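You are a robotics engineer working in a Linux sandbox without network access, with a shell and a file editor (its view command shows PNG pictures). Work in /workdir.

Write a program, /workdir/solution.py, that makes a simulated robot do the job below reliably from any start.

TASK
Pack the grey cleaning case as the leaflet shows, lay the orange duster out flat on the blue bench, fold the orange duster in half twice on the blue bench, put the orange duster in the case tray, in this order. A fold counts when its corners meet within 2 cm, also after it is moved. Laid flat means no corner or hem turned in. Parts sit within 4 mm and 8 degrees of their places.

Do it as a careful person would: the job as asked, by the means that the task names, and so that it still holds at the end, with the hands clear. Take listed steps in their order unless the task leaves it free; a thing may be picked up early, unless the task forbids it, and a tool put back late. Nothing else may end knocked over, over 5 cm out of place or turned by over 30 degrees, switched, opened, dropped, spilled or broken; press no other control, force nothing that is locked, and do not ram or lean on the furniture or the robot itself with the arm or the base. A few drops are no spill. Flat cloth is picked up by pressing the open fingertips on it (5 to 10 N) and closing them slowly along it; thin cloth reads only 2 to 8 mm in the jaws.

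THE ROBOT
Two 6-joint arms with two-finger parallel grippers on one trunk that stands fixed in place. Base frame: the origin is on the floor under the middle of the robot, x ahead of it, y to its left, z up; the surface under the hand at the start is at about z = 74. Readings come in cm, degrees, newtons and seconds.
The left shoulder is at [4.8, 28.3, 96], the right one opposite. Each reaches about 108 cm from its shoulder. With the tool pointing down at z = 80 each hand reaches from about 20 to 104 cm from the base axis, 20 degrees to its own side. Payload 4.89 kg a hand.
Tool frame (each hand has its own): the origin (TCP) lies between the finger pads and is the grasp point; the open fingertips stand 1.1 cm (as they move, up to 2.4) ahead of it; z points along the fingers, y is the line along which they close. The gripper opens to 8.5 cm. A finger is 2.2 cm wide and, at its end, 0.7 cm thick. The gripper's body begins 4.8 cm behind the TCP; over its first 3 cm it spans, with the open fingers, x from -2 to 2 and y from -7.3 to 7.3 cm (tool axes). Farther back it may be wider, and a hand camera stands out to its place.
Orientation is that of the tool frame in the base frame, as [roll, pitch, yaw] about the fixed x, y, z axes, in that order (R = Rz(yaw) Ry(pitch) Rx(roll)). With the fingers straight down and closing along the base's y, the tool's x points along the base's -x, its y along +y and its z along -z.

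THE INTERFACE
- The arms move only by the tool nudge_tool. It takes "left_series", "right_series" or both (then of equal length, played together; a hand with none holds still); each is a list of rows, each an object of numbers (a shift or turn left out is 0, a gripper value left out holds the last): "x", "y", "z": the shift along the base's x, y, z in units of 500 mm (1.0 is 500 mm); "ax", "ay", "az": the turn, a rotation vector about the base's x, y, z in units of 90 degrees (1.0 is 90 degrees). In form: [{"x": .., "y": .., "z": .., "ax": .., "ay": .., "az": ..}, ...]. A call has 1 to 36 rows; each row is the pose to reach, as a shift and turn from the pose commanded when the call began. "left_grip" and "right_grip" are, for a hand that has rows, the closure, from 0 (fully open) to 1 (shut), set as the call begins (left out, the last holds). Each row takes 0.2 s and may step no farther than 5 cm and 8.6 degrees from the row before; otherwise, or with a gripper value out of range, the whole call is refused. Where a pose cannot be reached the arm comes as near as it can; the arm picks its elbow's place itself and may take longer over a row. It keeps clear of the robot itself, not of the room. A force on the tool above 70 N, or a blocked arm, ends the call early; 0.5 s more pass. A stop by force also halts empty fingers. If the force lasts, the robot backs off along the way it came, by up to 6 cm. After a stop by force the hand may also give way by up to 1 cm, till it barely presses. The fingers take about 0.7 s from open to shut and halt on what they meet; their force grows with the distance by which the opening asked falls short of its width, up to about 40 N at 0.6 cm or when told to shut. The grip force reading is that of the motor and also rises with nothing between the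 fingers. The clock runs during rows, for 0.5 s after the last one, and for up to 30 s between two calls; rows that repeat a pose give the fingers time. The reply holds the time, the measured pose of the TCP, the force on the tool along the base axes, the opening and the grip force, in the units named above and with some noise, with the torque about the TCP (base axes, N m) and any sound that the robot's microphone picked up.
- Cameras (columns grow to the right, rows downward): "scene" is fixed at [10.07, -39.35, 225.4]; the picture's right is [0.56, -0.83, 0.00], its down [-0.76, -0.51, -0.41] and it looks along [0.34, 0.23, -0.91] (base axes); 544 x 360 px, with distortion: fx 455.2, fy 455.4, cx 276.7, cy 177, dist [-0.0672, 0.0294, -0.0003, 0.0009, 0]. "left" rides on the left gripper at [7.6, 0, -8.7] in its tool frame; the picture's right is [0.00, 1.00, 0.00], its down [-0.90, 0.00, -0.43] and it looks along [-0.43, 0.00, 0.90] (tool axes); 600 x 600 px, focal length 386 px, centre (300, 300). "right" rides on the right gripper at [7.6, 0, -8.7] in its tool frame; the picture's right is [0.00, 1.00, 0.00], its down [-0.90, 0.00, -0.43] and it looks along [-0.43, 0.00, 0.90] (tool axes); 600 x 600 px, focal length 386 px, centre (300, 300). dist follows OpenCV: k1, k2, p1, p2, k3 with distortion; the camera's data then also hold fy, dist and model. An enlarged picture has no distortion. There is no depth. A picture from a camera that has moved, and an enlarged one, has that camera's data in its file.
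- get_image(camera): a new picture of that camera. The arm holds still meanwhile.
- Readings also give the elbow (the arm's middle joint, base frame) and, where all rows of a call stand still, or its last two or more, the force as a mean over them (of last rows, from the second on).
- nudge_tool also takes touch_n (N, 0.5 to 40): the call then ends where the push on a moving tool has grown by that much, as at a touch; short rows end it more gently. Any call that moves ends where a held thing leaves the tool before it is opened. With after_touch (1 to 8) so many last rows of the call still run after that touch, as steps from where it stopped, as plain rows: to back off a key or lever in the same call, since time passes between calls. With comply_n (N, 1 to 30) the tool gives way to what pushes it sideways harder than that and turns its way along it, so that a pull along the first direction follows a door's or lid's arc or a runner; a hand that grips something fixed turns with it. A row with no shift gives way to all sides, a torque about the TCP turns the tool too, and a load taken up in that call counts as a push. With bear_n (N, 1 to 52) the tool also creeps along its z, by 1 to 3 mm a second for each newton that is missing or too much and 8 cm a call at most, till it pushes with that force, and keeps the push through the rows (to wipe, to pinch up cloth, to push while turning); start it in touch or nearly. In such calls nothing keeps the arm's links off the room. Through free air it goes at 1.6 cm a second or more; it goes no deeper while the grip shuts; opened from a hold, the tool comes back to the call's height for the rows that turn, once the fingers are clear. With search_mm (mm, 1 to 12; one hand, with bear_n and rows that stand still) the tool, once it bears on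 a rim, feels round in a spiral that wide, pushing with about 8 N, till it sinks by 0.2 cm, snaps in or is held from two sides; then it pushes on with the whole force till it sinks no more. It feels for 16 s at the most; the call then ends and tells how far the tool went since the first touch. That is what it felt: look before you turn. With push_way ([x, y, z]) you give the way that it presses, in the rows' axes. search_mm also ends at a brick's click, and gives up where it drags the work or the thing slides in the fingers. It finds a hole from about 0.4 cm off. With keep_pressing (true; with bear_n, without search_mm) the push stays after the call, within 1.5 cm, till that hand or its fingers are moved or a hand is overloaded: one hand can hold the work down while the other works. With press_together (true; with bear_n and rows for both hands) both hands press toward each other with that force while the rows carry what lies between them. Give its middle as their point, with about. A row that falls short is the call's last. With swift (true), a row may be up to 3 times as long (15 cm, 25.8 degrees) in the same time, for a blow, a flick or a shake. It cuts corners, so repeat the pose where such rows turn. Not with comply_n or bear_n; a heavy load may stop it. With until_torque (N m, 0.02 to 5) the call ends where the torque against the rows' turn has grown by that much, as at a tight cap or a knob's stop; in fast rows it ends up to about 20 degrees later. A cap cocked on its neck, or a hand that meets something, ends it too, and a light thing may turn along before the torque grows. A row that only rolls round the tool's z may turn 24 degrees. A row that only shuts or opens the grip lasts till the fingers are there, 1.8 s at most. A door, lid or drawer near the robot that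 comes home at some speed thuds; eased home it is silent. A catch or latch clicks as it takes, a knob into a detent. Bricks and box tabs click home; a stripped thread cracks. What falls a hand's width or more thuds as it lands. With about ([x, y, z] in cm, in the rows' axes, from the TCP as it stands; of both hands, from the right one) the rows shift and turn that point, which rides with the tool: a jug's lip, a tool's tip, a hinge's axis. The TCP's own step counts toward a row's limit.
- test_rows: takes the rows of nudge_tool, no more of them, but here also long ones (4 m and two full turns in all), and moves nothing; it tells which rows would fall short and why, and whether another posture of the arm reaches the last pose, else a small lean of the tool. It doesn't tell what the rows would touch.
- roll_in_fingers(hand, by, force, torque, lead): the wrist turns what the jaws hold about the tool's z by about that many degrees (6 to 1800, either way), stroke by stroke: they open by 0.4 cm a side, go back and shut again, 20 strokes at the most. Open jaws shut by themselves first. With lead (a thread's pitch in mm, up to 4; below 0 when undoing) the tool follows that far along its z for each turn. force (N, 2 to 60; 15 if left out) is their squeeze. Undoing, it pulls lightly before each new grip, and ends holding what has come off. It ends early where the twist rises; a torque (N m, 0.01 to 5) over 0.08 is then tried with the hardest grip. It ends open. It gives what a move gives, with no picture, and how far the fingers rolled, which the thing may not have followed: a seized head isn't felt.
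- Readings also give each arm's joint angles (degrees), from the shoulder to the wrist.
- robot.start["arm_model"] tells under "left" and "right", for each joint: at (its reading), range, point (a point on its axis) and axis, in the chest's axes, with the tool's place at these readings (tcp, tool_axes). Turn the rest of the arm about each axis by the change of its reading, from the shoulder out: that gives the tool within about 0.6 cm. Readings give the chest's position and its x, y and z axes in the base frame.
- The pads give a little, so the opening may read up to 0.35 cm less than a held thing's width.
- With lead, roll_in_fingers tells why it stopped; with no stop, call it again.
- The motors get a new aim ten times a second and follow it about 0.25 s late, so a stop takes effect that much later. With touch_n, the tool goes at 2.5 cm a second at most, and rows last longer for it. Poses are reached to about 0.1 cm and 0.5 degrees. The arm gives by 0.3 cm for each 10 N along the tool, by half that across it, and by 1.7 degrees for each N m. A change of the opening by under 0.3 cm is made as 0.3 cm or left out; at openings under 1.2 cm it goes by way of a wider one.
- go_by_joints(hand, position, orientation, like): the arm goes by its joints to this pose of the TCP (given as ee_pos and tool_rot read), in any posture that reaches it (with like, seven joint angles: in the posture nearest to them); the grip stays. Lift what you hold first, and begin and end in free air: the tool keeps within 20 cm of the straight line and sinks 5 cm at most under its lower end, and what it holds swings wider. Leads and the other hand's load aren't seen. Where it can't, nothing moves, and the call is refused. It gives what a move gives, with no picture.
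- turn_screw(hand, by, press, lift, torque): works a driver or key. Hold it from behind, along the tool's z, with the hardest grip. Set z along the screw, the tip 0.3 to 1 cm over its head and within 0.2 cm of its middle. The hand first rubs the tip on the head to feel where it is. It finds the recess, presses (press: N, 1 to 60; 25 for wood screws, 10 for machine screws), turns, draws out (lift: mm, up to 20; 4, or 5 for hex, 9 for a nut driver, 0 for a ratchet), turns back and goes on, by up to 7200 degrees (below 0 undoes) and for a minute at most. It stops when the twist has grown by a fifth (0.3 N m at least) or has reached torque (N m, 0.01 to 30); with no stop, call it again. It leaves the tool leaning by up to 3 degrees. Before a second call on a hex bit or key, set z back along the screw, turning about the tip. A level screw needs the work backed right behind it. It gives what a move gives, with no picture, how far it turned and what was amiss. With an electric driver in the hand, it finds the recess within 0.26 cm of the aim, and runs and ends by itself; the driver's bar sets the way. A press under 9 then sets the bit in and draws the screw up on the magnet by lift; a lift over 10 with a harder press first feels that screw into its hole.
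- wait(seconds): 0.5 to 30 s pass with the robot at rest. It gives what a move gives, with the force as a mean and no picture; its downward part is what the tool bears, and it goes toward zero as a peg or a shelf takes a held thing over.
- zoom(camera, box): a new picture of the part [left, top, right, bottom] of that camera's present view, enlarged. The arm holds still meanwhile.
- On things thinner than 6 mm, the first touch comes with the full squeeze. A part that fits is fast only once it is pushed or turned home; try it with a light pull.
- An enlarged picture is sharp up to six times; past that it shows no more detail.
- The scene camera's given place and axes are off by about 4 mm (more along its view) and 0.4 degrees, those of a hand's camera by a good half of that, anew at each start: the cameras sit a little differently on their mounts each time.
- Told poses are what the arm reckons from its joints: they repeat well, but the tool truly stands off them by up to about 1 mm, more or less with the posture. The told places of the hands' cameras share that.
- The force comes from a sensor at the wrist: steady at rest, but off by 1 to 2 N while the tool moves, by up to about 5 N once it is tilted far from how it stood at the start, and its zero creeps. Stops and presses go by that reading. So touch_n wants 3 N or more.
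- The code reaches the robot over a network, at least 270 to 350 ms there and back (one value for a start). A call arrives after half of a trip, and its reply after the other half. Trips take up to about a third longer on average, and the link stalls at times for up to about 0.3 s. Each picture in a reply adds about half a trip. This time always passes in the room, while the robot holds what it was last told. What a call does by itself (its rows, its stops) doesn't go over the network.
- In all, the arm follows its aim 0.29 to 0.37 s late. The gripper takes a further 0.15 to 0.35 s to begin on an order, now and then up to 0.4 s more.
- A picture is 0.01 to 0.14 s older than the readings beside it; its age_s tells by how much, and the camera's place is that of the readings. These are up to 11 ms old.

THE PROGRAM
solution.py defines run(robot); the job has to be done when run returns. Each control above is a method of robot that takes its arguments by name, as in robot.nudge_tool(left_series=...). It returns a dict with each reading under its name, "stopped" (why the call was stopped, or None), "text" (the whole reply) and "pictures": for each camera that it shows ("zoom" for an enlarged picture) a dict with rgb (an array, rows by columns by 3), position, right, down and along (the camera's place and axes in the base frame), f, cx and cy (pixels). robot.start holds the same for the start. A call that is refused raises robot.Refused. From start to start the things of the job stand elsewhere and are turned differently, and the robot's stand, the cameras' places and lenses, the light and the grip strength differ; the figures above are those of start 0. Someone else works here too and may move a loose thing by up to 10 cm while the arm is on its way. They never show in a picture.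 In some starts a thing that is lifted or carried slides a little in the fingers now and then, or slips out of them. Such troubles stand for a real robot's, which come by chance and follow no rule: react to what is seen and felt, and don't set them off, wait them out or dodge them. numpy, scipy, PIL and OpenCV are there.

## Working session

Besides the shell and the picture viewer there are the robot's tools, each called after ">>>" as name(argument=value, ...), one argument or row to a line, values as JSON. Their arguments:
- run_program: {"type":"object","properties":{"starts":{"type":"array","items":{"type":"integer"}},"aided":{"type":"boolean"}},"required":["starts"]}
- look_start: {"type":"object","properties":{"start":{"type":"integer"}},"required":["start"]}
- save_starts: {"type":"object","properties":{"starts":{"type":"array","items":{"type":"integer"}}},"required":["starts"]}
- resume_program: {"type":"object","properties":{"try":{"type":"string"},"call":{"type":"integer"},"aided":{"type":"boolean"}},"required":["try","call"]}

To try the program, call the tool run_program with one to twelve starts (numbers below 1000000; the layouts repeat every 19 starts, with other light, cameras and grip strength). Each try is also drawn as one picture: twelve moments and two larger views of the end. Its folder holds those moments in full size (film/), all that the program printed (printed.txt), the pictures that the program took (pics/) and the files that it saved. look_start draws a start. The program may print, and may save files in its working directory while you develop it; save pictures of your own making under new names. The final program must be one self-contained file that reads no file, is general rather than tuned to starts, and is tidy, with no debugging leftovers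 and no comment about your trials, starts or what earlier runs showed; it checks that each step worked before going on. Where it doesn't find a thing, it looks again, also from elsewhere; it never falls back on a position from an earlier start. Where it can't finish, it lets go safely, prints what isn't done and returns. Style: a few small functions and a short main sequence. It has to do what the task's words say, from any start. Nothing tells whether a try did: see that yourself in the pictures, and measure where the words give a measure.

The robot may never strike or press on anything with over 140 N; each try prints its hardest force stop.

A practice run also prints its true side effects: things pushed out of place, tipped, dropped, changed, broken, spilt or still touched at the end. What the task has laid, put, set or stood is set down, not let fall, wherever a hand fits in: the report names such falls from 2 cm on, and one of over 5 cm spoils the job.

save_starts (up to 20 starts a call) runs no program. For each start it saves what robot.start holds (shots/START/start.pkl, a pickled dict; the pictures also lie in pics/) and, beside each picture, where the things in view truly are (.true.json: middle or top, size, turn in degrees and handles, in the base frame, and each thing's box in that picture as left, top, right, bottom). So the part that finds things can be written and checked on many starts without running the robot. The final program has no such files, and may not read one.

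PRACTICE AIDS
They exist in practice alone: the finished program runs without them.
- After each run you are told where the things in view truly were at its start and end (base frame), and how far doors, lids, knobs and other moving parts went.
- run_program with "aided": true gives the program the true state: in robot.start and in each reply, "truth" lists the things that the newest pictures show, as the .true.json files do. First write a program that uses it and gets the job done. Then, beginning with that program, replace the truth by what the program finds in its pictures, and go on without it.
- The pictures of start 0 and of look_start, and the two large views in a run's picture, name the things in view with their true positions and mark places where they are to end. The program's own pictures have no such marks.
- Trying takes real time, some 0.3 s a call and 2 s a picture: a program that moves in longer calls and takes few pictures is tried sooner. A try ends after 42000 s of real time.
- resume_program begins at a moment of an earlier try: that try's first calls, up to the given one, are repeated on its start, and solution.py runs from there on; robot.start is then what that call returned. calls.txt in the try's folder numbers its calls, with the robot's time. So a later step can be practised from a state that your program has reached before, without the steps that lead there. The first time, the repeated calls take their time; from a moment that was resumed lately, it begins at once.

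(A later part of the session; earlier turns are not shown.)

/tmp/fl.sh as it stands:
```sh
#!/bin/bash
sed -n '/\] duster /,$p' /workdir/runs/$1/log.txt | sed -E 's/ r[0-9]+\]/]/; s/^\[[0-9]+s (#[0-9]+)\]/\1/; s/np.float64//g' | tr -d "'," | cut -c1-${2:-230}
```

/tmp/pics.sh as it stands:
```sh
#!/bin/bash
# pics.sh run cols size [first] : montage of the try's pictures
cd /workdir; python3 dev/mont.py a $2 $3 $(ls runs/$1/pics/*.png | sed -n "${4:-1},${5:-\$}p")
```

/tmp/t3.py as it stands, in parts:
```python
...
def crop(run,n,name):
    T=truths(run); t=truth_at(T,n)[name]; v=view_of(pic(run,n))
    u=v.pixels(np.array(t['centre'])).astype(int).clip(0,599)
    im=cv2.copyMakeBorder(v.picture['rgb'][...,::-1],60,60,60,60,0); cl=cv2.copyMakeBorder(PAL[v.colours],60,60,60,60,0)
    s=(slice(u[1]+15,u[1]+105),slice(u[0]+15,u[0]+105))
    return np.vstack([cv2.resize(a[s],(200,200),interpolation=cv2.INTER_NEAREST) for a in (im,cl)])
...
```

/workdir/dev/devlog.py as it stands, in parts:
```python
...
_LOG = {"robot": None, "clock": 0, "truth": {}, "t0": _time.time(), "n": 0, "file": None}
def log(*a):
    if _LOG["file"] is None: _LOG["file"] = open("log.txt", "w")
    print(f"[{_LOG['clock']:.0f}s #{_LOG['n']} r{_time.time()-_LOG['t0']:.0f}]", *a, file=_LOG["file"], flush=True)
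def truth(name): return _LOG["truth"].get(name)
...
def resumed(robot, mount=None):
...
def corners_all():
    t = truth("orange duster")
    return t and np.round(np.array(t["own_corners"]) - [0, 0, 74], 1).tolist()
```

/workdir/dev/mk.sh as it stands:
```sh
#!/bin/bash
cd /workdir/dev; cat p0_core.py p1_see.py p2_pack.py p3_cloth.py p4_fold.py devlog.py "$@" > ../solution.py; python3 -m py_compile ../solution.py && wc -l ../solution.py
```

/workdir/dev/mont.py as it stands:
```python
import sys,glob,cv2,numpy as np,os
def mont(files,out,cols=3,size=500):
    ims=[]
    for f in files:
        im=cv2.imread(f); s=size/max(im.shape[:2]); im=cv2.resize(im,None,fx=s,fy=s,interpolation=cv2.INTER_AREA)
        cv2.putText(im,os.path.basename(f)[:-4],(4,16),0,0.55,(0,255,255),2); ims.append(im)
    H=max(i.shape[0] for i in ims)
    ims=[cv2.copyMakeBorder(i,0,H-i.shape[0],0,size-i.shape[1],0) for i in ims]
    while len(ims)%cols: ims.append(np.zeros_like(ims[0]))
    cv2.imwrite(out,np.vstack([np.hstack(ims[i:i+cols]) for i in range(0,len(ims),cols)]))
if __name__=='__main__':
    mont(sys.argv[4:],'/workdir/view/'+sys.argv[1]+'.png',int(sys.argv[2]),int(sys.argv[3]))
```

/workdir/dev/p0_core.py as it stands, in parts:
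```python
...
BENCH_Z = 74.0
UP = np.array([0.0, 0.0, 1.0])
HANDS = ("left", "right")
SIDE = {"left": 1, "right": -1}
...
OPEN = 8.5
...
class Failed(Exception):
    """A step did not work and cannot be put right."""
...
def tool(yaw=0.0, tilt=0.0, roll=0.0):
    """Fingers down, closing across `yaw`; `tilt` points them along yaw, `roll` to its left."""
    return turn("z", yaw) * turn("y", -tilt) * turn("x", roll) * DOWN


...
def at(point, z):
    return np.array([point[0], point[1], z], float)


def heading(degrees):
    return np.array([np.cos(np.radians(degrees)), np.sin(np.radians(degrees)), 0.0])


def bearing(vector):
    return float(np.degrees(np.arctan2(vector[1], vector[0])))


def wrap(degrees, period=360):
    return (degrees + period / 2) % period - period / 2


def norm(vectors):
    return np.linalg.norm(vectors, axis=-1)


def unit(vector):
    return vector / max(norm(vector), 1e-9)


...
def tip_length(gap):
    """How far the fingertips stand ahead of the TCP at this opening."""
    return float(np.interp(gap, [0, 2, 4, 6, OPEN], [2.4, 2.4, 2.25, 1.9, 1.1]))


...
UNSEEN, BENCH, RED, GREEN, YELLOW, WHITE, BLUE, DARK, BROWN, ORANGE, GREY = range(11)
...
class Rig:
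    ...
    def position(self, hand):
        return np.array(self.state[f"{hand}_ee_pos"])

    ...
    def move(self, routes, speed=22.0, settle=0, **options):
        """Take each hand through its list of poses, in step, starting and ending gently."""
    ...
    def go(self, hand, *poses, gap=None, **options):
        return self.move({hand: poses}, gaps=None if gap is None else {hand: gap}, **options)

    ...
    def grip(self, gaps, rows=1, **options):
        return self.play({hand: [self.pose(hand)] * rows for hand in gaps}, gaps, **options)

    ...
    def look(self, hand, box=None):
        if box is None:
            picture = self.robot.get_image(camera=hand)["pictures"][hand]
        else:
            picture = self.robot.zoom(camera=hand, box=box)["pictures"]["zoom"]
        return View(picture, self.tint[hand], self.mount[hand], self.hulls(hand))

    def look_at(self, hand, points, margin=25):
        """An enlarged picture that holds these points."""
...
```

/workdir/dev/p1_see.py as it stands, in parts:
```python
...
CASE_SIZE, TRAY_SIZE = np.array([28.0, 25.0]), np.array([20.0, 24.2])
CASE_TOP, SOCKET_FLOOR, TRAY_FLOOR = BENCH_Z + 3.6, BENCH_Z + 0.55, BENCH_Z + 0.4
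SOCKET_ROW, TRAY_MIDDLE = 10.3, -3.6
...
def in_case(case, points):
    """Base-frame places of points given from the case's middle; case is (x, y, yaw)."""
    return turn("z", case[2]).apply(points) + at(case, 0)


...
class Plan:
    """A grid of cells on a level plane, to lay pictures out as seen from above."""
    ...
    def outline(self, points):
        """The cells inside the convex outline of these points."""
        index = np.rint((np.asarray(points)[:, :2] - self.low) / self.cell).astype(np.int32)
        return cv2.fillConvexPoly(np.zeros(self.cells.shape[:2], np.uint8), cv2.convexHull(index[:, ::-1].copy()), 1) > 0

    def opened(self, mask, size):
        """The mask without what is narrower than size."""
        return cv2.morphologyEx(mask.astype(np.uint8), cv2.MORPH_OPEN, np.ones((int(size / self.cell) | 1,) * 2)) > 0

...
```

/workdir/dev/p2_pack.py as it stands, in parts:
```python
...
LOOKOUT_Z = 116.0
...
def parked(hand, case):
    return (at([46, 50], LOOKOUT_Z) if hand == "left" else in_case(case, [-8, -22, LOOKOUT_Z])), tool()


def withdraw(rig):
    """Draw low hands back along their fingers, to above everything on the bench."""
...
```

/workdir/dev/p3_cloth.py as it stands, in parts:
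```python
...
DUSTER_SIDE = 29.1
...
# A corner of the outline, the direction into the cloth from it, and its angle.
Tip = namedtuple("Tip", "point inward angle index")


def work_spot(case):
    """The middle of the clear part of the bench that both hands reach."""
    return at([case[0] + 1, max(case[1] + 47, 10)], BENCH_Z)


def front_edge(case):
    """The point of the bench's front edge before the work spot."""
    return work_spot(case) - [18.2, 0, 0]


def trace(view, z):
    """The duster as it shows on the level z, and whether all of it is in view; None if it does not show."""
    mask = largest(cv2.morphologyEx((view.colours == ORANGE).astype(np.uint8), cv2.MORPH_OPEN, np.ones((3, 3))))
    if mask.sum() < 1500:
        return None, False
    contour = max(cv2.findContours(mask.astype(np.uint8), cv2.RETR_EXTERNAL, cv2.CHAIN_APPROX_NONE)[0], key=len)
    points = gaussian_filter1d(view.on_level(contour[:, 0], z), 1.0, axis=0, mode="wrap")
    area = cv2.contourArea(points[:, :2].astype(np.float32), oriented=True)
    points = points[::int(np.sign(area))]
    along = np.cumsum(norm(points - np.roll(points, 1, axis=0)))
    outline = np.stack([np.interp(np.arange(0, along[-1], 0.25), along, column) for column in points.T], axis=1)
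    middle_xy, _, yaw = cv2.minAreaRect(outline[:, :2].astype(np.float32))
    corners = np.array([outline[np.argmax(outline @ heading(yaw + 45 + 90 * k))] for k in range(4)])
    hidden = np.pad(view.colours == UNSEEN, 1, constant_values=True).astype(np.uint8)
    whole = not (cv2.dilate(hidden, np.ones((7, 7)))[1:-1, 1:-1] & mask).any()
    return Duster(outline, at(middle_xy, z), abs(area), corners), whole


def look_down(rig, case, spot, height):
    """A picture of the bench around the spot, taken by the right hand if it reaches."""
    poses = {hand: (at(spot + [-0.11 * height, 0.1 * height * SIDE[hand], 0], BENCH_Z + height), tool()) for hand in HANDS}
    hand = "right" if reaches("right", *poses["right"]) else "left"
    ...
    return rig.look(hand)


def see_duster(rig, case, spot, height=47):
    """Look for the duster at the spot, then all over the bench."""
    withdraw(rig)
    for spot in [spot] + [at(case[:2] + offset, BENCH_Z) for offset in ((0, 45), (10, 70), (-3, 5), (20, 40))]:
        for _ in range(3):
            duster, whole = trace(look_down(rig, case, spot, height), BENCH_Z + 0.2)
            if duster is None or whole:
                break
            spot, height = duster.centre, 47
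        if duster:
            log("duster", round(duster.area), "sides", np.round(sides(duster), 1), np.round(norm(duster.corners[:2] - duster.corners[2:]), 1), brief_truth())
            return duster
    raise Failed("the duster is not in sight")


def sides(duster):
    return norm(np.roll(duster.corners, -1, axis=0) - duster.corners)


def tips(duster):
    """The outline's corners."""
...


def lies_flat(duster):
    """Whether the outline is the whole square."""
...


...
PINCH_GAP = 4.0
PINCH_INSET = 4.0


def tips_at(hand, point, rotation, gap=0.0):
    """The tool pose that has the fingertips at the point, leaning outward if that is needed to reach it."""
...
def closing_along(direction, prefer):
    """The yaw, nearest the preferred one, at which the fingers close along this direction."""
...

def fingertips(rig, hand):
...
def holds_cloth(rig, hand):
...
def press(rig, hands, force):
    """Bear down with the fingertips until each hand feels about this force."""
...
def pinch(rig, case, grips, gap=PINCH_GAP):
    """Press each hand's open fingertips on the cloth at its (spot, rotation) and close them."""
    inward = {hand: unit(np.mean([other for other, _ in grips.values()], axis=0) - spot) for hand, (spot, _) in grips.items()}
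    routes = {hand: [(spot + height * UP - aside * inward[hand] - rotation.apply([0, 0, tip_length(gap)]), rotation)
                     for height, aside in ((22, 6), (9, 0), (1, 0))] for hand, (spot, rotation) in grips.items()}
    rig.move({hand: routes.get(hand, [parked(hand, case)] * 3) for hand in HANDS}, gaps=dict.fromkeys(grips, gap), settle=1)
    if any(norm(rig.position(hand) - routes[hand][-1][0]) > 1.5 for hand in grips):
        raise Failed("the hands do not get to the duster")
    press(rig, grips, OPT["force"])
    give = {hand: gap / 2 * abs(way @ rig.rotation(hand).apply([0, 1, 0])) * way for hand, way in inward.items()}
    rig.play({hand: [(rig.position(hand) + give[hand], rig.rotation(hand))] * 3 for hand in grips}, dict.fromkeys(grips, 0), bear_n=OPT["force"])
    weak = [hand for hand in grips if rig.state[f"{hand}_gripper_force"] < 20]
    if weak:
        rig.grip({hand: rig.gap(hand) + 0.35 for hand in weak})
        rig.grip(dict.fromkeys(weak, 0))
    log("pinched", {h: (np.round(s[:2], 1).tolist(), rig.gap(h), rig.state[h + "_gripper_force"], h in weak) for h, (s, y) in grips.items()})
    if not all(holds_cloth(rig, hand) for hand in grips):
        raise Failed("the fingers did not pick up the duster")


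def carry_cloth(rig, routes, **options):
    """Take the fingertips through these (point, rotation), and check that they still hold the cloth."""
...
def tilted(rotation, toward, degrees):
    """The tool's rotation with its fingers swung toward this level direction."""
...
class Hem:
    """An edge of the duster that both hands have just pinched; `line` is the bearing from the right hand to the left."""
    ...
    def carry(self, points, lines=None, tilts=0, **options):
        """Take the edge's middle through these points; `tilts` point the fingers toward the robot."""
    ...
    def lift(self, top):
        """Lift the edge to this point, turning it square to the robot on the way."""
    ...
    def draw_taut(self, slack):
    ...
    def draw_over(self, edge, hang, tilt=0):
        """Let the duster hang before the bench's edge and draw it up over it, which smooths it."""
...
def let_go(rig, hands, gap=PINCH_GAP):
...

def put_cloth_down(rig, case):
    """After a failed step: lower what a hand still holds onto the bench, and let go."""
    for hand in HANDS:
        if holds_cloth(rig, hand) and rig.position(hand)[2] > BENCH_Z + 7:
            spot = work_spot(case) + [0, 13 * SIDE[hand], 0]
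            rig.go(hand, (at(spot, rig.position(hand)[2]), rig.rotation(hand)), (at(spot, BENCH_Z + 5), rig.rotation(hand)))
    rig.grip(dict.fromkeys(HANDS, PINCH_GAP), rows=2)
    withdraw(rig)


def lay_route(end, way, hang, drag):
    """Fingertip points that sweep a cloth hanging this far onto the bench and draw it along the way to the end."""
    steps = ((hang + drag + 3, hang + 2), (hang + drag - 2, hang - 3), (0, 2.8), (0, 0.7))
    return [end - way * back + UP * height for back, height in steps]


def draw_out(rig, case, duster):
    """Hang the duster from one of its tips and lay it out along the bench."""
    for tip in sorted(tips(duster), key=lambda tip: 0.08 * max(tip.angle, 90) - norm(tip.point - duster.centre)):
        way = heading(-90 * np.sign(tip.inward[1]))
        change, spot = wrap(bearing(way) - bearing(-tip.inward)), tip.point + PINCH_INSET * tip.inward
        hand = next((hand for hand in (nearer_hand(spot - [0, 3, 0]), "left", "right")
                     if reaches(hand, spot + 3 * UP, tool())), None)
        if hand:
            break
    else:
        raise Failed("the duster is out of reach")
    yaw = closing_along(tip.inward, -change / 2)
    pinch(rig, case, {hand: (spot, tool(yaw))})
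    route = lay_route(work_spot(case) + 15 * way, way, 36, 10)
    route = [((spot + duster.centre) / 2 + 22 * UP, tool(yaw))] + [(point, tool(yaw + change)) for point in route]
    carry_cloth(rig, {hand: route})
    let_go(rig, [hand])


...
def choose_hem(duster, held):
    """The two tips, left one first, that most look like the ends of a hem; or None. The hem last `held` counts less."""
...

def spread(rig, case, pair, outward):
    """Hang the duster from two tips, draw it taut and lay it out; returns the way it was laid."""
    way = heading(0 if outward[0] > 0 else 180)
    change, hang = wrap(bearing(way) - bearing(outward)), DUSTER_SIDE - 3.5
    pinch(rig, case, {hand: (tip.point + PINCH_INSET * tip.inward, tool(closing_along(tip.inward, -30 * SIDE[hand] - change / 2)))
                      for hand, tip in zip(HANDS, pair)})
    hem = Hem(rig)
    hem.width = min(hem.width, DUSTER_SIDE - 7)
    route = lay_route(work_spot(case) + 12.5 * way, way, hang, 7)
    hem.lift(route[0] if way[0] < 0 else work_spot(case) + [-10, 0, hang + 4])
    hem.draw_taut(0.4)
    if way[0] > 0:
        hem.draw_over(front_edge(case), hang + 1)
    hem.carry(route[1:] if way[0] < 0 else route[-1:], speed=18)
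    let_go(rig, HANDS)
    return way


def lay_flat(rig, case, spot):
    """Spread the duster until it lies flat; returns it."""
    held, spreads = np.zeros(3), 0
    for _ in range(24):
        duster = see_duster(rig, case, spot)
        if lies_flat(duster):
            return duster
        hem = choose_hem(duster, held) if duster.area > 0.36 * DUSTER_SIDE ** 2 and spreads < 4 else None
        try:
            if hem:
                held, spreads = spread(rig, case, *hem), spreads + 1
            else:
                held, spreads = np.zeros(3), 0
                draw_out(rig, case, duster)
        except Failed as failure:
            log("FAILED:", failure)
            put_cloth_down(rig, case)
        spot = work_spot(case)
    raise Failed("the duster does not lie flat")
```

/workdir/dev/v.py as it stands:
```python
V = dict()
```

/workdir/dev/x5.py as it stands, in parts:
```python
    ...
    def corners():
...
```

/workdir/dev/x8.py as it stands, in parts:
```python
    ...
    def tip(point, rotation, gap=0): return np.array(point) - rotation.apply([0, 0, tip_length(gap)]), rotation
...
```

```bash
cd /workdir/dev; python3 - <<'E'
import re
s=open('p3_cloth.py').read()
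a=s.index('def work_spot'); b=s.index('def trace')
s=s[:a]+s[b:]
s=s.replace('''Tip = namedtuple("Tip", "point inward angle index")
''','''Tip = namedtuple("Tip", "point inward angle index")
# Where the duster is worked on: the middle of the clear bench that both hands reach, and the bench's edge before it.
Site = namedtuple("Site", "case middle edge")
''')
s=s.replace('''def see_duster(rig, case, spot, height=47):''','''def find_site(rig, case):
    """Measure the bench's front edge beside the case."""
    withdraw(rig)
    y = max(case[1] + 47, 10)
    plan = Plan((10, y - 25), (80, y + 15), 0.1)
    for back in (3, 13):
        colours = plan.colours([look_down(rig, case, at([case[0] - back, y - 8], BENCH_Z), 47)], BENCH_Z)[0]
        first = int(np.median(np.argmax(plan.opened(colours == BENCH, 1.5), axis=0)))
        if first > 10 and np.mean(colours[first - 10] != UNSEEN) > 0.5:
            edge = at([plan.cells[first, 0, 0], y], BENCH_Z)
            log("edge", edge)
            return Site(case, edge + [18.5, 0, 0], edge)
    raise Failed("the bench's edge is not in sight")


def see_duster(rig, case, spot, height=47):''')
s=s.replace('def put_cloth_down(rig, case)','def put_cloth_down(rig, site)').replace('spot = work_spot(case) + [0, 13','spot = site.middle + [0, 13')
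s=s.replace('def draw_out(rig, case, duster)','def draw_out(rig, site, duster)').replace('pinch(rig, case, {hand: (spot, tool(yaw))})','pinch(rig, site.case, {hand: (spot, tool(yaw))})')
s=s.replace('def spread(rig, case, pair, outward)','def spread(rig, site, pair, outward)').replace('pinch(rig, case, {hand: (tip.point','pinch(rig, site.case, {hand: (tip.point')
s=s.replace('def lay_flat(rig, case, spot)','def lay_flat(rig, site, spot)').replace('duster = see_duster(rig, case, spot)','duster = see_duster(rig, site.case, spot)')
s=s.replace('spread(rig, case, *hem)','spread(rig, site, *hem)').replace('draw_out(rig, case, duster)','draw_out(rig, site, duster)').replace('put_cloth_down(rig, case)','put_cloth_down(rig, site)')
s=s.replace('work_spot(case)','site.middle').replace('front_edge(case)','site.edge')
s=s.replace('OPT["force"]','PINCH_FORCE').replace('PINCH_INSET = 4.0\n','PINCH_INSET = 4.0\nPINCH_FORCE = 8.0\n')
open('p3_cloth.py','w').write(s)
s=open('p2_pack.py').read()
s=s.replace('[-8, -22, LOOKOUT_Z]','[-8, -18, LOOKOUT_Z]')
open('p2_pack.py','w').write(s)
E
cat > p4_fold.py <<'E'


# ---------------------------------------------------------------- folding

OPT = dict(side=1.8, gap1=4.0, gap2=6.5, first="sweep", depth=2.8, flip=1, ttilt=20, end2=-0.6)


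def side_middles(duster, toward):
    """The middles of the side that faces this way and of the opposite one."""
    middles = (duster.corners + np.roll(duster.corners, -1, axis=0)) / 2
    return np.roll(middles, -np.argmax(middles @ toward), axis=0)[::2]


def most_tilt(point):
    """How far the hands can tilt toward the robot with the fingertips here."""
    return min(point[0], 40.0)


def lift_by_middle(rig, site, duster, toward, gap, lean):
    """Pinch both ends of the duster's middle line, the left hand's end this way, and lift it so that its halves hang together."""
    ends = side_middles(duster, toward)
    across = unit(ends[0] - ends[1])
    pinch(rig, site.case, {hand: (end - OPT["side"] * SIDE[hand] * across, tool(bearing(-SIDE[hand] * across), lean))
                           for hand, end in zip(HANDS, ends)}, gap)
    hem = Hem(rig)
    hem.carry([at(hem.middle, BENCH_Z + 16)], speed=14)
    return hem


def lay_toward_robot(hem, end):
    """Let the hanging halves brush the bench, draw them after the crease to the end, and let go."""
    start, tilt = end + [28, 0, 15], -most_tilt(end)
    hem.carry([(hem.middle + start) / 2, start], 90, settle=2)
    log([hem.rig.gap(h) for h in HANDS])
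    hem.carry([end + [13, 0, 10], end + [3, 0, 2.5], end + UP], tilts=[tilt / 2, tilt, tilt], speed=12, settle=1)
    lay_down(hem.rig)


def lay_down(rig):
    rig.grip(dict.fromkeys(HANDS, 2.5), rows=2)
    rig.move({hand: [(rig.position(hand) + rig.rotation(hand).apply([0, 0, -3]) + lift, rig.rotation(hand)) for lift in ([0, 0, 0], [3, 0, 8])] for hand in HANDS})


def fold_once(rig, site, duster):
    hem = lift_by_middle(rig, site, duster, heading(90), OPT["gap1"], 0)
    hem.draw_taut(0.4)
    if OPT["first"] == "sweep":
        lay_toward_robot(hem, at([max(site.edge[0] + 4, 45), site.edge[1]], BENCH_Z))
    else:
        hem.draw_over(site.edge, 13, 40)
        hem.carry([at([max(site.edge[0] + 17, 56), site.edge[1]], BENCH_Z + 1.4)], tilts=40)
        lay_down(rig)
    return see_duster(rig, site.case, hem.middle + [6 if OPT["first"] == "sweep" else -6, 0, 0], 38)


def fold_again(rig, site, duster):
    hem = lift_by_middle(rig, site, duster, heading(180), OPT["gap2"], 10)
    lay_toward_robot(hem, at([site.edge[0] + OPT["end2"], max(site.case[1] + 37, 0)], BENCH_Z))
    return see_duster(rig, site.case, hem.middle + [9, 0, 0], 28)


def take_crease(rig, site, duster):
    """Take the crease that stands out over the bench's edge by its faces, lifting it with the lower finger."""
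    far, near = side_middles(duster, heading(0))
    inward, tilt = unit(far - near), most_tilt(site.edge)
    rotation = tilted(tool(bearing(inward) + 90 * OPT["flip"]), inward, tilt)
    closing = np.cos(np.radians(tilt)) * inward + np.sin(np.radians(tilt)) * UP
    depth = min(OPT["depth"], site.edge[0] - near[0] - 0.3)
    log("overhang", round(site.edge[0] - near[0], 1))

    def pose(forward, height, gap):
        lower_tip = at(near + (depth + forward) * inward, BENCH_Z + height)
        return lower_tip + gap / 2 * closing - rotation.apply([0, 0, tip_length(gap)]), rotation

    low = 1.3 - OPEN * closing[2]
    rig.move({"right": [pose(-1, 14, OPEN), pose(-5.5, 4, OPEN), pose(-5.5, low, OPEN), pose(-1.8, low, OPEN)],
              "left": [parked("left", site.case)] * 4}, gaps={"right": OPEN}, settle=1)
    rig.go("right", pose(-0.5, -0.4, OPEN), speed=6)
    for gap in (6, 4, 2.2):
        rig.go("right", pose(-0.3, 0, gap), gap=gap, settle=1)
    rig.go("right", pose(0, 0.4, 0.5), gap=0, settle=3)
    rig.look("right"); log("clamped", rig.gap("right"), rig.state["right_gripper_force"])
    if rig.state["right_gripper_force"] < 20:
        rig.grip({"right": rig.gap("right") + 0.35})
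        rig.grip({"right": 0})
    return inward


def stow(rig, site, duster):
    """Take the folded duster by its last crease and draw it over the tray's left wall into the tray."""
    inward = take_crease(rig, site, duster)
    way, upright = heading(site.case[2] - 90), tool(site.case[2])
    wall = in_case(site.case, [TRAY_MIDDLE, TRAY_SIZE[1] / 2, TRAY_FLOOR + 2.8])
    route = [(fingertips(rig, "right") + 15 * UP + 8 * inward, tool(bearing(inward) + 90 * OPT["flip"])), (wall - 6 * way + 11 * UP, upright)]
    carry_cloth(rig, {"right": route}, speed=14, settle=2)
    steps = ((3, 9, 0), (8, 5.5, 0.3), (10.5, 1.5, 0.7), (15, 0, 1), (17, -1.6, 1))
    carry_cloth(rig, {"right": [(wall + along * way + height * UP, tilted(upright, -way, share * OPT["ttilt"])) for along, height, share in steps]}, speed=10, settle=1)
    rig.look("right"); log(rig.gap("right"))
    let_go(rig, ["right"])
    return see_duster(rig, site.case, in_case(site.case, [TRAY_MIDDLE, 0, TRAY_FLOOR]), 28)
E
cat > cyc.py <<'E'

def record(rig, stage, duster, cycle):
    if stage != "flat": rig.look_at("right", duster.corners, 20)
    t = truth("orange duster"); c = np.array(t["own_corners"])
    pairs = [(i, j) for i in range(4) for j in range(i) if norm(c[i] - c[j]) < 9]
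    row = dict(cycle=cycle, stage=stage, call=_LOG["n"], opt=dict(OPT), corners=c.tolist(), top=t["top_z"], sides=sides(duster).round(1).tolist(), area=round(duster.area),
               seen=duster.corners[:, :2].round(2).tolist(), miss=round(max([float(norm(c[i] - c[j])) for i, j in pairs] + [0]), 1), pairs=len(pairs))
    with open("cycles.jsonl", "a") as f: f.write(_json.dumps(row) + "\n")
    log("REC", cycle, stage, row["miss"], row["pairs"], corners_all())

def cycles(rig, site, spot, variants):
    for cycle, variant in enumerate(variants):
        OPT.update(variant)
        duster = lay_flat(rig, site, spot)
        record(rig, "flat", duster, cycle)
        try:
            for name, step in (("one", fold_once), ("two", fold_again), ("tray", stow)):
                duster = step(rig, site, duster)
                record(rig, name, duster, cycle)
        except Failed as failure:
            log("FAILED:", failure)
            put_cloth_down(rig, site)
        spot = duster.centre
E
cat > x3.py <<'E'

def run(robot):
    rig = resumed(robot, [0.08, -0.011, -0.168, 0.229, 0.14, 0.066]); case = np.array([58.33, -33.54, 0])
    site = find_site(rig, case)
    cycles(rig, site, site.middle, V)
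E
echo 'V = [dict(), dict(first="edge", flip=-1)]' > v.py; ./mk.sh cyc.py x3.py v.py
```

```text
1509 ../solution.py
```

>>> resume_program(
  try="008_start3",
  call=267,
  aided=true,
)

```text
start 3: the program crashed; ended at 1044 s after 147 calls; force stops 0; side effects: ck cloth on the floor; picture: runs/043_start3/film.png
truly, at the start (base frame, cm): contact cleaner can middle [49.1, 33.6, 80.2], turned -89.0 degrees; swab tube middle [44.9, 0.9, 78.4], turned 133.0 degrees; polish jar middle [57.0, 7.4, 76.7], turned 74.0 degrees; dusting brush middle [56.8, 24.8, 74.8], turned -117.0 degrees; spirit bottle middle [50.3, 40.6, 78.1], turned 8.0 degrees; dial oil vial middle [51.6, 16.1, 77.9], turned -91.0 degrees; orange duster middle [69.6, 23.5, 76.1], its own corners [[65.3, 21.3, 74.1], [71.4, 15.5, 74.1], [63.8, 23.5, 74.7], [72.0, 34.8, 74.1]], 23% lying open; blue bench top [74.8, -3.5, 74.0], turned -90.0 degrees; case tray top [54.7, -34.0, 74.4], turned -90.0 degrees; grey cleaning case middle [58.3, -34.0, 75.8], turned -90.0 degrees; leaflet middle [87.1, -39.0, 87.3], turned -87.0 degrees
truly, at the end (base frame, cm): contact cleaner can middle [68.6, -24.0, 80.8], turned 57.0 degrees; swab tube middle [68.5, -28.4, 79.0], turned 123.0 degrees; polish jar middle [68.6, -32.8, 77.4], turned 76.0 degrees; dusting brush middle [68.6, -36.9, 80.7], turned -90.0 degrees; spirit bottle middle [68.6, -40.5, 78.7], turned 8.0 degrees; dial oil vial middle [68.6, -44.1, 78.5], turned 79.0 degrees; orange duster middle [41.4, 34.6, 0.9], its own corners [[41.0, 38.5, 2.6], [42.9, 46.4, 0.5], [49.0, 23.6, 0.1], [38.1, 26.1, 1.7]], 44% lying open; blue bench top [74.8, -3.5, 74.0], turned -90.0 degrees; case tray top [54.7, -33.6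, 74.4], turned -90.0 degrees
Traceback (most recent call last):
  File "solution.py", line 1508, in run
    cycles(rig, site, site.middle, V)
    ~~~~~~^^^^^^^^^^^^^^^^^^^^^^^^^^^
  File "solution.py", line 1494, in cycles
    duster = lay_flat(rig, site, spot)
  File "solution.py", line 1297, in lay_flat
    duster = see_duster(rig, site.case, spot)
  File "solution.py", line 1085, in see_duster
    raise Failed("the duster is not in sight")
<run_path>.Failed: the duster is not in sight
```

```bash
cd /workdir; R=$(ls runs | tail -1); grep edge runs/$R/log.txt; /tmp/fl.sh $R 150; /tmp/pics.sh $R 8 195 4
```

```text
[694s #4 r3] edge [40.1  13.46 74.  ]
#6 duster 838 sides [28.2 27.9 28.  28.5] [40.2 39.4] (open 0.98 z [0.1 1.4 0.5 0.3] 1.4)
#6 REC 0 flat 0 0 [[43.5 -1.9 0.1] [71.1 -1.1 1.4] [71.8 27.4 0.5] [43.2 26.7 0.3]]
#12 pinched {left: ([57.8 24.8] 0.24 30.5 True) right: ([57.6 0.2] 0.24 30.8 False)}
#14 taut 25.4 [(0.24 -1.6) (0.24 3.8)] 3.4
#15 [0.24 0.24]
#22 duster 429 sides [14.3 29.9 13.8 29.2] [32.9 32.6] (open 0.5 z [1.0 1.9 0.7 0.1] 1.9)
#23 REC 0 one 1.6 2 [[57.7 -1.2 1.0] [57.2 0.0 1.9] [58.0 28.3 0.7] [57.8 27.9 0.1]]
#27 pinched {left: ([45.8 13.2] 0.39 31.1 False) right: ([56.3 13.3] 0.39 31.0 False)}
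#29 [0.36 0.36]
#36 duster 225 sides [15.2 14.4 14.5 14.8] [21.2 20.4] (open 0.27 z [0.1 0.1 1.0 0.4] 1.9)
#37 REC 0 two 3.4 6 [[51.8 -2.9 0.1] [48.6 -1.9 0.1] [51.2 -3.6 1.0] [51.3 -3.2 0.4]]
#37 overhang 3.3
#44 clamped 0.39 30.9
#47 0.36
#52 duster 249 sides [15.5 14.8 15.1 15.5] [21.2 21.9] (open 0.27 z [1.2 2.4 0.5 0.9] 2.5)
#53 REC 0 tray 3.5 6 [[48.2 -26.4 1.2] [49.8 -28.3 2.4] [46.9 -28.2 0.5] [47.9 -27.1 0.9]]
#55 duster 243 sides [15.1 14.6 14.8 15.2] [20.8 21.4] (open 0.27 z [1.2 2.4 0.5 0.9] 2.5)
#58 pinched {right: ([60.7 -29.7] 0.24 30.8 False)}
#64 duster 415 sides [12.4 24.9 15.3 28.3] [30.7 29.1] (open 0.49 z [0.1 0.4 0.5 0.1] 3.0)
#64 hem -3.8 [([58.3 31.7] 112) ([68.7 5.3] 102)]
#68 pinched {left: ([57.0 27.9] 0.27 30.5 False) right: ([65.1 6.9] 0.27 31.4 False)}
#70 taut 22.0 [(0.27 -1.1) (0.27 2.8)] 21.9
#79 duster 434 sides [28.7 13.6 26.6 13.3] [30.5 31. ] (open 0.5 z [0.8 0.3 0.7 0.2] 2.7)
#79 hem -0.9 [([60.9 27.9] 94) ([60.0 -0.6] 107)]
#85 pinched {left: ([63.5 24.8] 0.09 30.9 False) right: ([63.2 1.8] 0.21 25.8 True)}
#87 taut 28.1 [(0.09 0.1) (0.21 1.2)] 31.2
#88 FAILED: the duster slipped out of the fingers
#93 duster 430 sides [10.9 33.8  9.9 26.6] [31.6 31.8] (open 0.52 z [0.1 0.6 3.3 0.3] 3.3)
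#93 hem -6.6 [([66.3 14.5] 98) ([47.1 -3.6] 112)]
#99 pinched {left: ([62.3 14.3] 0.24 30.5 True) right: ([48.9 -0.0] 0.21 30.8 True)}
#101 taut 19.9 [(0.24 -0.3) (0.21 1.9)] 20.5
#110 duster 808 sides [27.5 28.5 27.3 23.3] [37.5 37.7] (open 0.95 z [0.1 1.3 0.1 0.1] 2.0)
#110 hem -2.8 [([46.4 26.3] 98) ([48.3 -2.0] 121)]
#116 pinched {left: ([49.2 23.5] 0.21 30.6 True) right: ([50.7 1.3] 0.24 30.9 True)}
#118 taut 20.0 [(0.21 -2.1) (0.24 3.7)] 21.3
#125 duster 809 sides [25.5 26.3 28.3 27.1] [38.9 36.8] (open 0.94 z [0.1 1.2 0.7 0.8] 2.1)
#125 hem -0.1 [([70.4 26.5] 93) ([69.8 -1.8] 98)]
#131 pinched {left: ([67.3 24.0] 0.24 30.9 True) right: ([67.2 1.2] 0.12 30.6 True)}
#133 taut 21.4 [(0.24 -1.8) (0.12 3.8)] 23.3
#134 STOP stopped in row 12 (right hand): the held thing left the tool
#134 FAILED: the duster slipped out of the fingers
```

View /workdir/view/a.png

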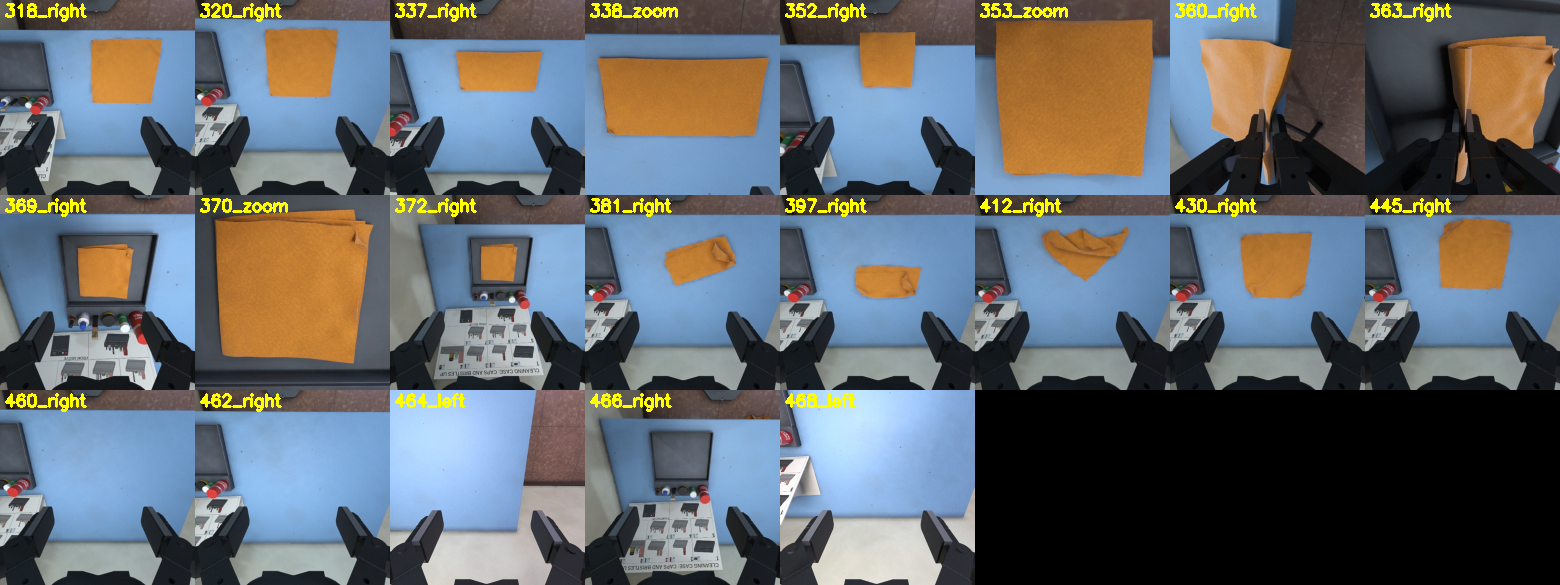

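```bash
cd /workdir; python3 - <<'E'
from PIL import Image
ims=[Image.open(f'runs/043_start3/pics/{n}.png').crop(b).resize((520,520),Image.LANCZOS) for n,b in (('430_right',(180,80,460,360)),('445_right',(180,40,460,320)),('370_zoom',(300,0,600,300)))]
o=Image.new('RGB',(1560,520))
for i,m in enumerate(ims): o.paste(m,(520*i,0))
o.save('view/a.png')
E
grep -A22 -E "^#(134|135) " runs/043_start3/texts.txt | grep -E "^#|_(ee|finger|gripper)|stopp" | cut -c1-200; for d in runs/007_start{0,1,4,6,11,13}; do echo $d $(grep -o "open', [0-9.]*" $d/log.txt | cut -d' ' -f2 | tr '\n' ' '); done;  echo 008 $(grep -o "open', [0-9.]*" runs/008_start3/log.txt | cut -d' ' -f2 | tr '\n' ' ')
```

```text
#134 clock: 1018.5
left_ee_pos: [36.07, 24.01, 80.37]
left_finger_gap: 0.24
left_gripper_force: 30.6
right_ee_pos: [36.03, 2.92, 80.39]
right_finger_gap: 0.0
right_gripper_force: 23.8
stopped in row 12 (right hand): the held thing left the tool; the commanded pose is now the measured one
#135 clock: 1020.5
left_ee_pos: [36.06, 24.0, 80.36]
left_finger_gap: 4.05
left_gripper_force: 0.0
right_ee_pos: [36.05, 2.94, 80.38]
right_finger_gap: 3.99
right_gripper_force: 0.0
runs/007_start0
runs/007_start1
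runs/007_start4
runs/007_start6
runs/007_start11
runs/007_start13
008
```

View /workdir/view/a.png

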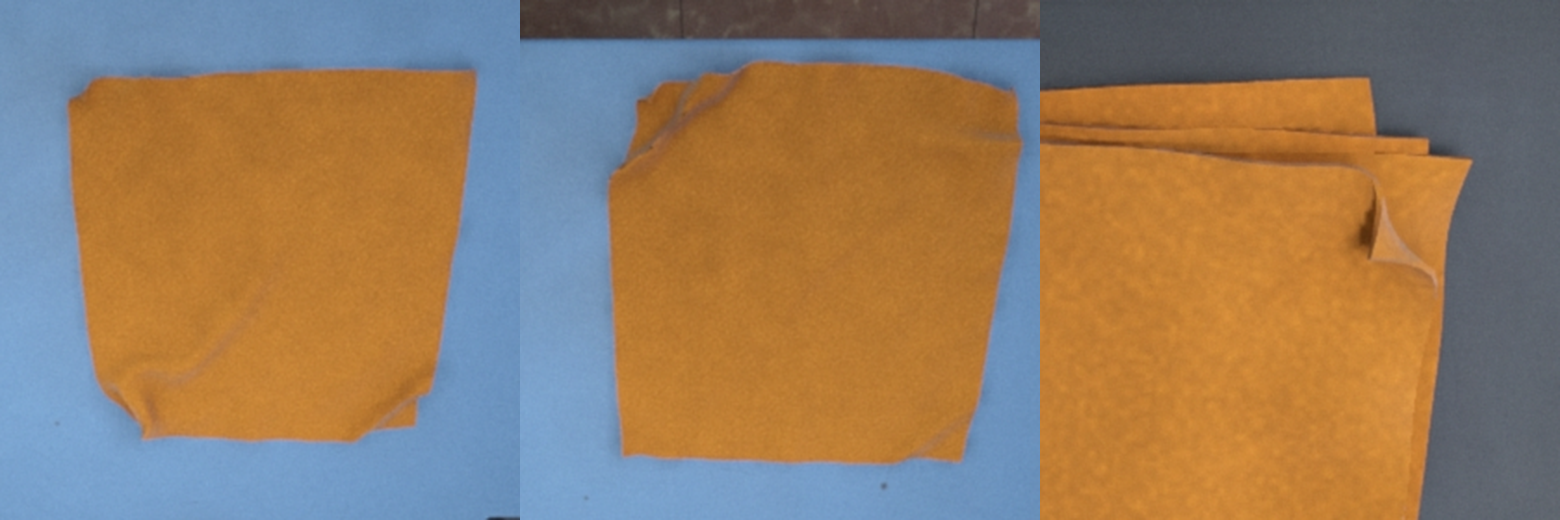

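```bash
cd /workdir/runs; python3 - <<'E'
import json,glob,numpy as np
for d in sorted(glob.glob('007_*'))+['008_start3','043_start3']:
    rows=[];last=None
    for l in open(d+'/truth.jsonl'):
        n,t=json.loads(l)
        for o in t:
            if o['name']=='orange duster' and o['top_z']<79 and o['lies_open']>0.6:
                c=np.array(o['own_corners']); z=(c[:,2]-74).round(1)
                s=np.linalg.norm(c-np.roll(c,1,0),axis=1); ok=(s>26)&(np.roll(s,-1)>26)
                a=np.cross(c[2]-c[0],c[3]-c[1])[2]
                r=('+' if a>0 else '-')+' '.join(f'{v:.1f}' if k else '  .' for v,k in zip(z,ok))
                if last is None or np.abs(c-last).max()>3: rows.append(r)
                last=c
    print(d,' | '.join(r for r in rows if r.count('  .')<4))
E
```

```text
007_start0 
007_start1 +  .   . 0.2   . | -0.1 0.1   .   .
007_start10 
007_start11 +  . 0.1   .   .
007_start13 +  . 0.1   .   . | +  .   .   . 1.5 | +  .   .   . 1.2
007_start15 
007_start3 +0.1 1.3 0.5 0.1 | +  . 0.6   .   .
007_start4 +  . 0.9   .   .
007_start5 
007_start6 
007_start8 
007_start9 
008_start3 +0.1 1.3 0.5 0.1 | +  .   . 0.1 0.2 | +  .   . 0.5 0.1 | +0.1 1.4   .   . | +  .   . 0.3   . | +0.4   .   . 0.3
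043_start3 +0.1 1.4 0.5 0.3 | +0.1 1.3   .   . | +  .   .   . 0.5 | +  .   . 0.7 0.8
```

```bash
cd /workdir/dev; python3 - <<'E'
s=open('p3_cloth.py').read()
a=s.index('def put_cloth_down'); b=s.index('def lay_route')
s=s[:a]+'''def put_cloth_down(rig, site):
    """After a failed step: bring what the hands still hold over the bench, lower it and let go."""
    holding = [hand for hand in HANDS if holds_cloth(rig, hand)]
    if any(rig.position(hand)[2] > BENCH_Z + 4 for hand in holding):
        start = np.mean([fingertips(rig, hand) for hand in holding], axis=0)
        route = (at(start, max(start[2], BENCH_Z + 18)), site.middle + [8, 0, 18], site.middle + [8, 0, 2])
        rig.move({hand: [(rig.position(hand) + point - start, rig.rotation(hand)) for point in route] if hand in holding
                  else [(rig.position(hand) + [0, 8 * SIDE[hand], 20], rig.rotation(hand)), *[parked(hand, site.case)] * 2]
                  for hand in HANDS})
    rig.grip(dict.fromkeys(HANDS, PINCH_GAP), rows=2)
    withdraw(rig)


'''+s[b:]
a=s.index('def spread'); b=s.index('def lay_flat')
s=s[:a]+'''def spread(rig, site, pair, outward):
    """Hang the duster from two tips, draw it taut and lay it out; returns the way it was laid.

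    Laid toward the robot, the held corners end past the bench's edge, where they fall open.
    """
    way = heading(0 if outward[0] > 0 else 180)
    change, hang = wrap(bearing(way) - bearing(outward)), DUSTER_SIDE - 3.5
    pinch(rig, site.case, {hand: (tip.point + PINCH_INSET * tip.inward, tool(closing_along(tip.inward, -30 * SIDE[hand] - change / 2)))
                           for hand, tip in zip(HANDS, pair)})
    hem = Hem(rig)
    hem.width = min(hem.width, DUSTER_SIDE - 7)
    route = lay_route(site.edge + [OPT["past"] if way[0] < 0 else 33, 0, 0], way, hang, 8 if way[0] < 0 else 3)
    hem.lift(route[0])
    hem.draw_taut(0.4)
    hem.carry(route[1:], speed=18)
    rig.look("right")
    let_go(rig, HANDS, OPT["lg"])
    return way


def draw_in(rig, site, duster):
    """Press on the far corners and draw the duster back from the bench's edge."""
    corners = sorted(duster.corners[np.argsort(-duster.corners[:, 0])[:2]], key=lambda corner: -corner[1])
    spots = [corner + 4.5 * unit(duster.centre - corner) for corner in corners]
    rig.move({hand: [tips_at(hand, spot + height * UP, tool(-45 * SIDE[hand])) for height in (14, 1)] for hand, spot in zip(HANDS, spots)},
             gaps=dict.fromkeys(HANDS, 0), settle=1)
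    press(rig, HANDS, 5)
    distance = site.edge[0] + 4 - duster.outline[:, 0].min()
    rig.move({hand: [(rig.position(hand) + [distance, 0, 0], rig.rotation(hand))] for hand in HANDS}, speed=8, bear_n=5)


'''+s[b:]
s=s.replace('''        if lies_flat(duster):
            return duster
        hem =''','''        if duster.outline[:, 0].min() < site.edge[0] and duster.area > 0.8 * DUSTER_SIDE ** 2:
            draw_in(rig, site, duster)
            duster = see_duster(rig, site.case, site.middle)
        if lies_flat(duster):
            return duster
        hem =''')
open('p3_cloth.py','w').write(s)
s=open('p4_fold.py').read()
s=s.replace('OPT = dict(','OPT = dict(past=-0.5, lg=5, ')
open('p4_fold.py','w').write(s)
E
cat > x9.py <<'E'

def run(robot):
    rig = resumed(robot, [0.08, -0.011, -0.168, 0.229, 0.14, 0.066]); case = np.array([58.33, -33.54, 0])
    site = find_site(rig, case)
    duster = see_duster(rig, case, site.middle); log(corners_all())
    tip = min(tips(duster), key=lambda t: t.point[0] + t.point[1])
    spot = tip.point + 0.6 * tip.inward
    rot = tool(closing_along(tip.inward, 30))
    pinch(rig, case, {"right": (spot, rot)}, 4)
    rig.look("right"); log(corners_all())
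    carry_cloth(rig, {"right": [(spot + 1.5 * UP + 1 * tip.inward, rot), (spot + 1.0 * UP + 3 * tip.inward, rot)]})
    let_go(rig, ["right"], 3)
    rig.look("right"); log(corners_all())
    rig.go("right", tips_at("right", tip.point + 2.3 * tip.inward + UP, rot), gap=0, settle=1); press(rig, ["right"], 10); rig.robot.wait(seconds=5)
    duster = see_duster(rig, case, site.middle); log(corners_all())
    for held in (heading(180), heading(0)):
        pair, outward = choose_hem(duster, 5 * held)
        spread(rig, site, pair, outward)
        duster = see_duster(rig, case, site.middle); log(corners_all())
    draw_in(rig, site, duster)
    duster = see_duster(rig, case, site.middle); log(corners_all())
E
./mk.sh x9.py
```

```text
1520 ../solution.py
```

>>> resume_program(
  try="008_start3",
  call=267,
  aided=true,
)

```text
start 3: the program ran to its end; ended at 820 s after 60 calls; force stops 0; side effects: none; picture: runs/044_start3/film.png
truly, at the start (base frame, cm): contact cleaner can middle [49.1, 33.6, 80.2], turned -89.0 degrees; swab tube middle [44.9, 0.9, 78.4], turned 133.0 degrees; polish jar middle [57.0, 7.4, 76.7], turned 74.0 degrees; dusting brush middle [56.8, 24.8, 74.8], turned -117.0 degrees; spirit bottle middle [50.3, 40.6, 78.1], turned 8.0 degrees; dial oil vial middle [51.6, 16.1, 77.9], turned -91.0 degrees; orange duster middle [69.6, 23.5, 76.1], its own corners [[65.3, 21.3, 74.1], [71.4, 15.5, 74.1], [63.8, 23.5, 74.7], [72.0, 34.8, 74.1]], 23% lying open; blue bench top [74.8, -3.5, 74.0], turned -90.0 degrees; case tray top [54.7, -34.0, 74.4], turned -90.0 degrees; grey cleaning case middle [58.3, -34.0, 75.8], turned -90.0 degrees; leaflet middle [87.1, -39.0, 87.3], turned -87.0 degrees
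truly, at the end (base frame, cm): contact cleaner can middle [68.6, -24.0, 80.8], turned 57.0 degrees; swab tube middle [68.5, -28.4, 79.0], turned 123.0 degrees; polish jar middle [68.6, -32.8, 77.4], turned 76.0 degrees; dusting brush middle [68.6, -36.9, 80.7], turned -90.0 degrees; spirit bottle middle [68.6, -40.4, 78.7], turned 8.0 degrees; dial oil vial middle [68.6, -44.1, 78.5], turned 79.0 degrees; orange duster middle [54.7, 12.5, 74.2], its own corners [[39.7, -1.6, 74.1], [67.8, -0.9, 75.5], [69.9, 26.6, 74.2], [40.8, 27.0, 74.3]], 98% lying open; blue bench top [74.8, -3.5, 74.0], turned -90.0 degrees; case tray top [54.7, -33.6, 74.4], turned -90.0 degrees
```

```bash
cd /workdir; R=$(ls runs | tail -1); /tmp/fl.sh $R 150; /tmp/pics.sh $R 4 390 5
```

```text
#6 duster 837 sides [28.3 28.  27.8 28.5] [40.2 39.4] (open 0.98 z [0.1 1.4 0.5 0.3] 1.4)
#6 [[43.5 -1.9 0.1] [71.1 -1.1 1.4] [71.8 27.4 0.5] [43.2 26.7 0.3]]
#10 pinched {right: ([44.2 -1.3] 0.21 31.0 False)}
#11 [[44.0 -0.9 0.1] [69.9 -2.4 1.4] [70.9 26.0 0.5] [42.3 25.5 0.3]]
#15 [[42.7 -2.7 0.1] [69.9 -2.4 1.4] [70.9 26.0 0.5] [42.3 25.5 0.3]]
#21 duster 840 sides [28.4 27.8 28.  28.3] [40.2 39.3] (open 0.98 z [0.1 1.4 0.5 0.3] 1.4)
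#21 [[42.2 -2.8 0.1] [69.9 -2.4 1.4] [70.9 26.0 0.5] [42.3 25.5 0.3]]
#21 hem 4.9 [([71.0 25.5] 95) ([70.3 -2.9] 107)]
#25 pinched {left: ([68.3 22.6] 0.24 30.8 False) right: ([67.6 -0.0] 0.24 30.8 False)}
#27 taut 20.4 [(0.24 -1.1) (0.24 2.4)] 22.7
#35 duster 780 sides [28.2 26.5 25.5 25.2] [36.3 38.1] (open 0.91 z [0.2 1.2 0.1 0.3] 2.2)
#35 [[48.4 0.0 0.2] [74.6 1.1 1.2] [76.4 26.9 0.1] [50.8 28.7 0.3]]
#35 hem 4.9 [([51.2 28.0] 102) ([48.7 -0.0] 100)]
#41 pinched {left: ([53.9 25.1] 0.21 28.9 True) right: ([51.8 2.5] 0.21 30.8 True)}
#43 taut 22.6 [(0.21 0.6) (0.21 1.8)] 25.9
#51 duster 713 sides [28.7 23.1 27.2 24.5] [36.  37.5] (open 0.84 z [-5.0 1.4 0.3 -4.0] 1.7)
#51 [[39.3 -0.7 -5.0] [61.8 -0.8 1.4] [64.5 26.4 0.3] [38.8 26.6 -4.0]]
#60 duster 848 sides [28.4 28.8 27.5 28.7] [39.  41.1] (open 0.98 z [0.1 1.5 0.2 0.3] 1.5)
#60 [[39.7 -1.6 0.1] [67.8 -0.9 1.5] [69.9 26.6 0.2] [40.8 27.0 0.3]]
```

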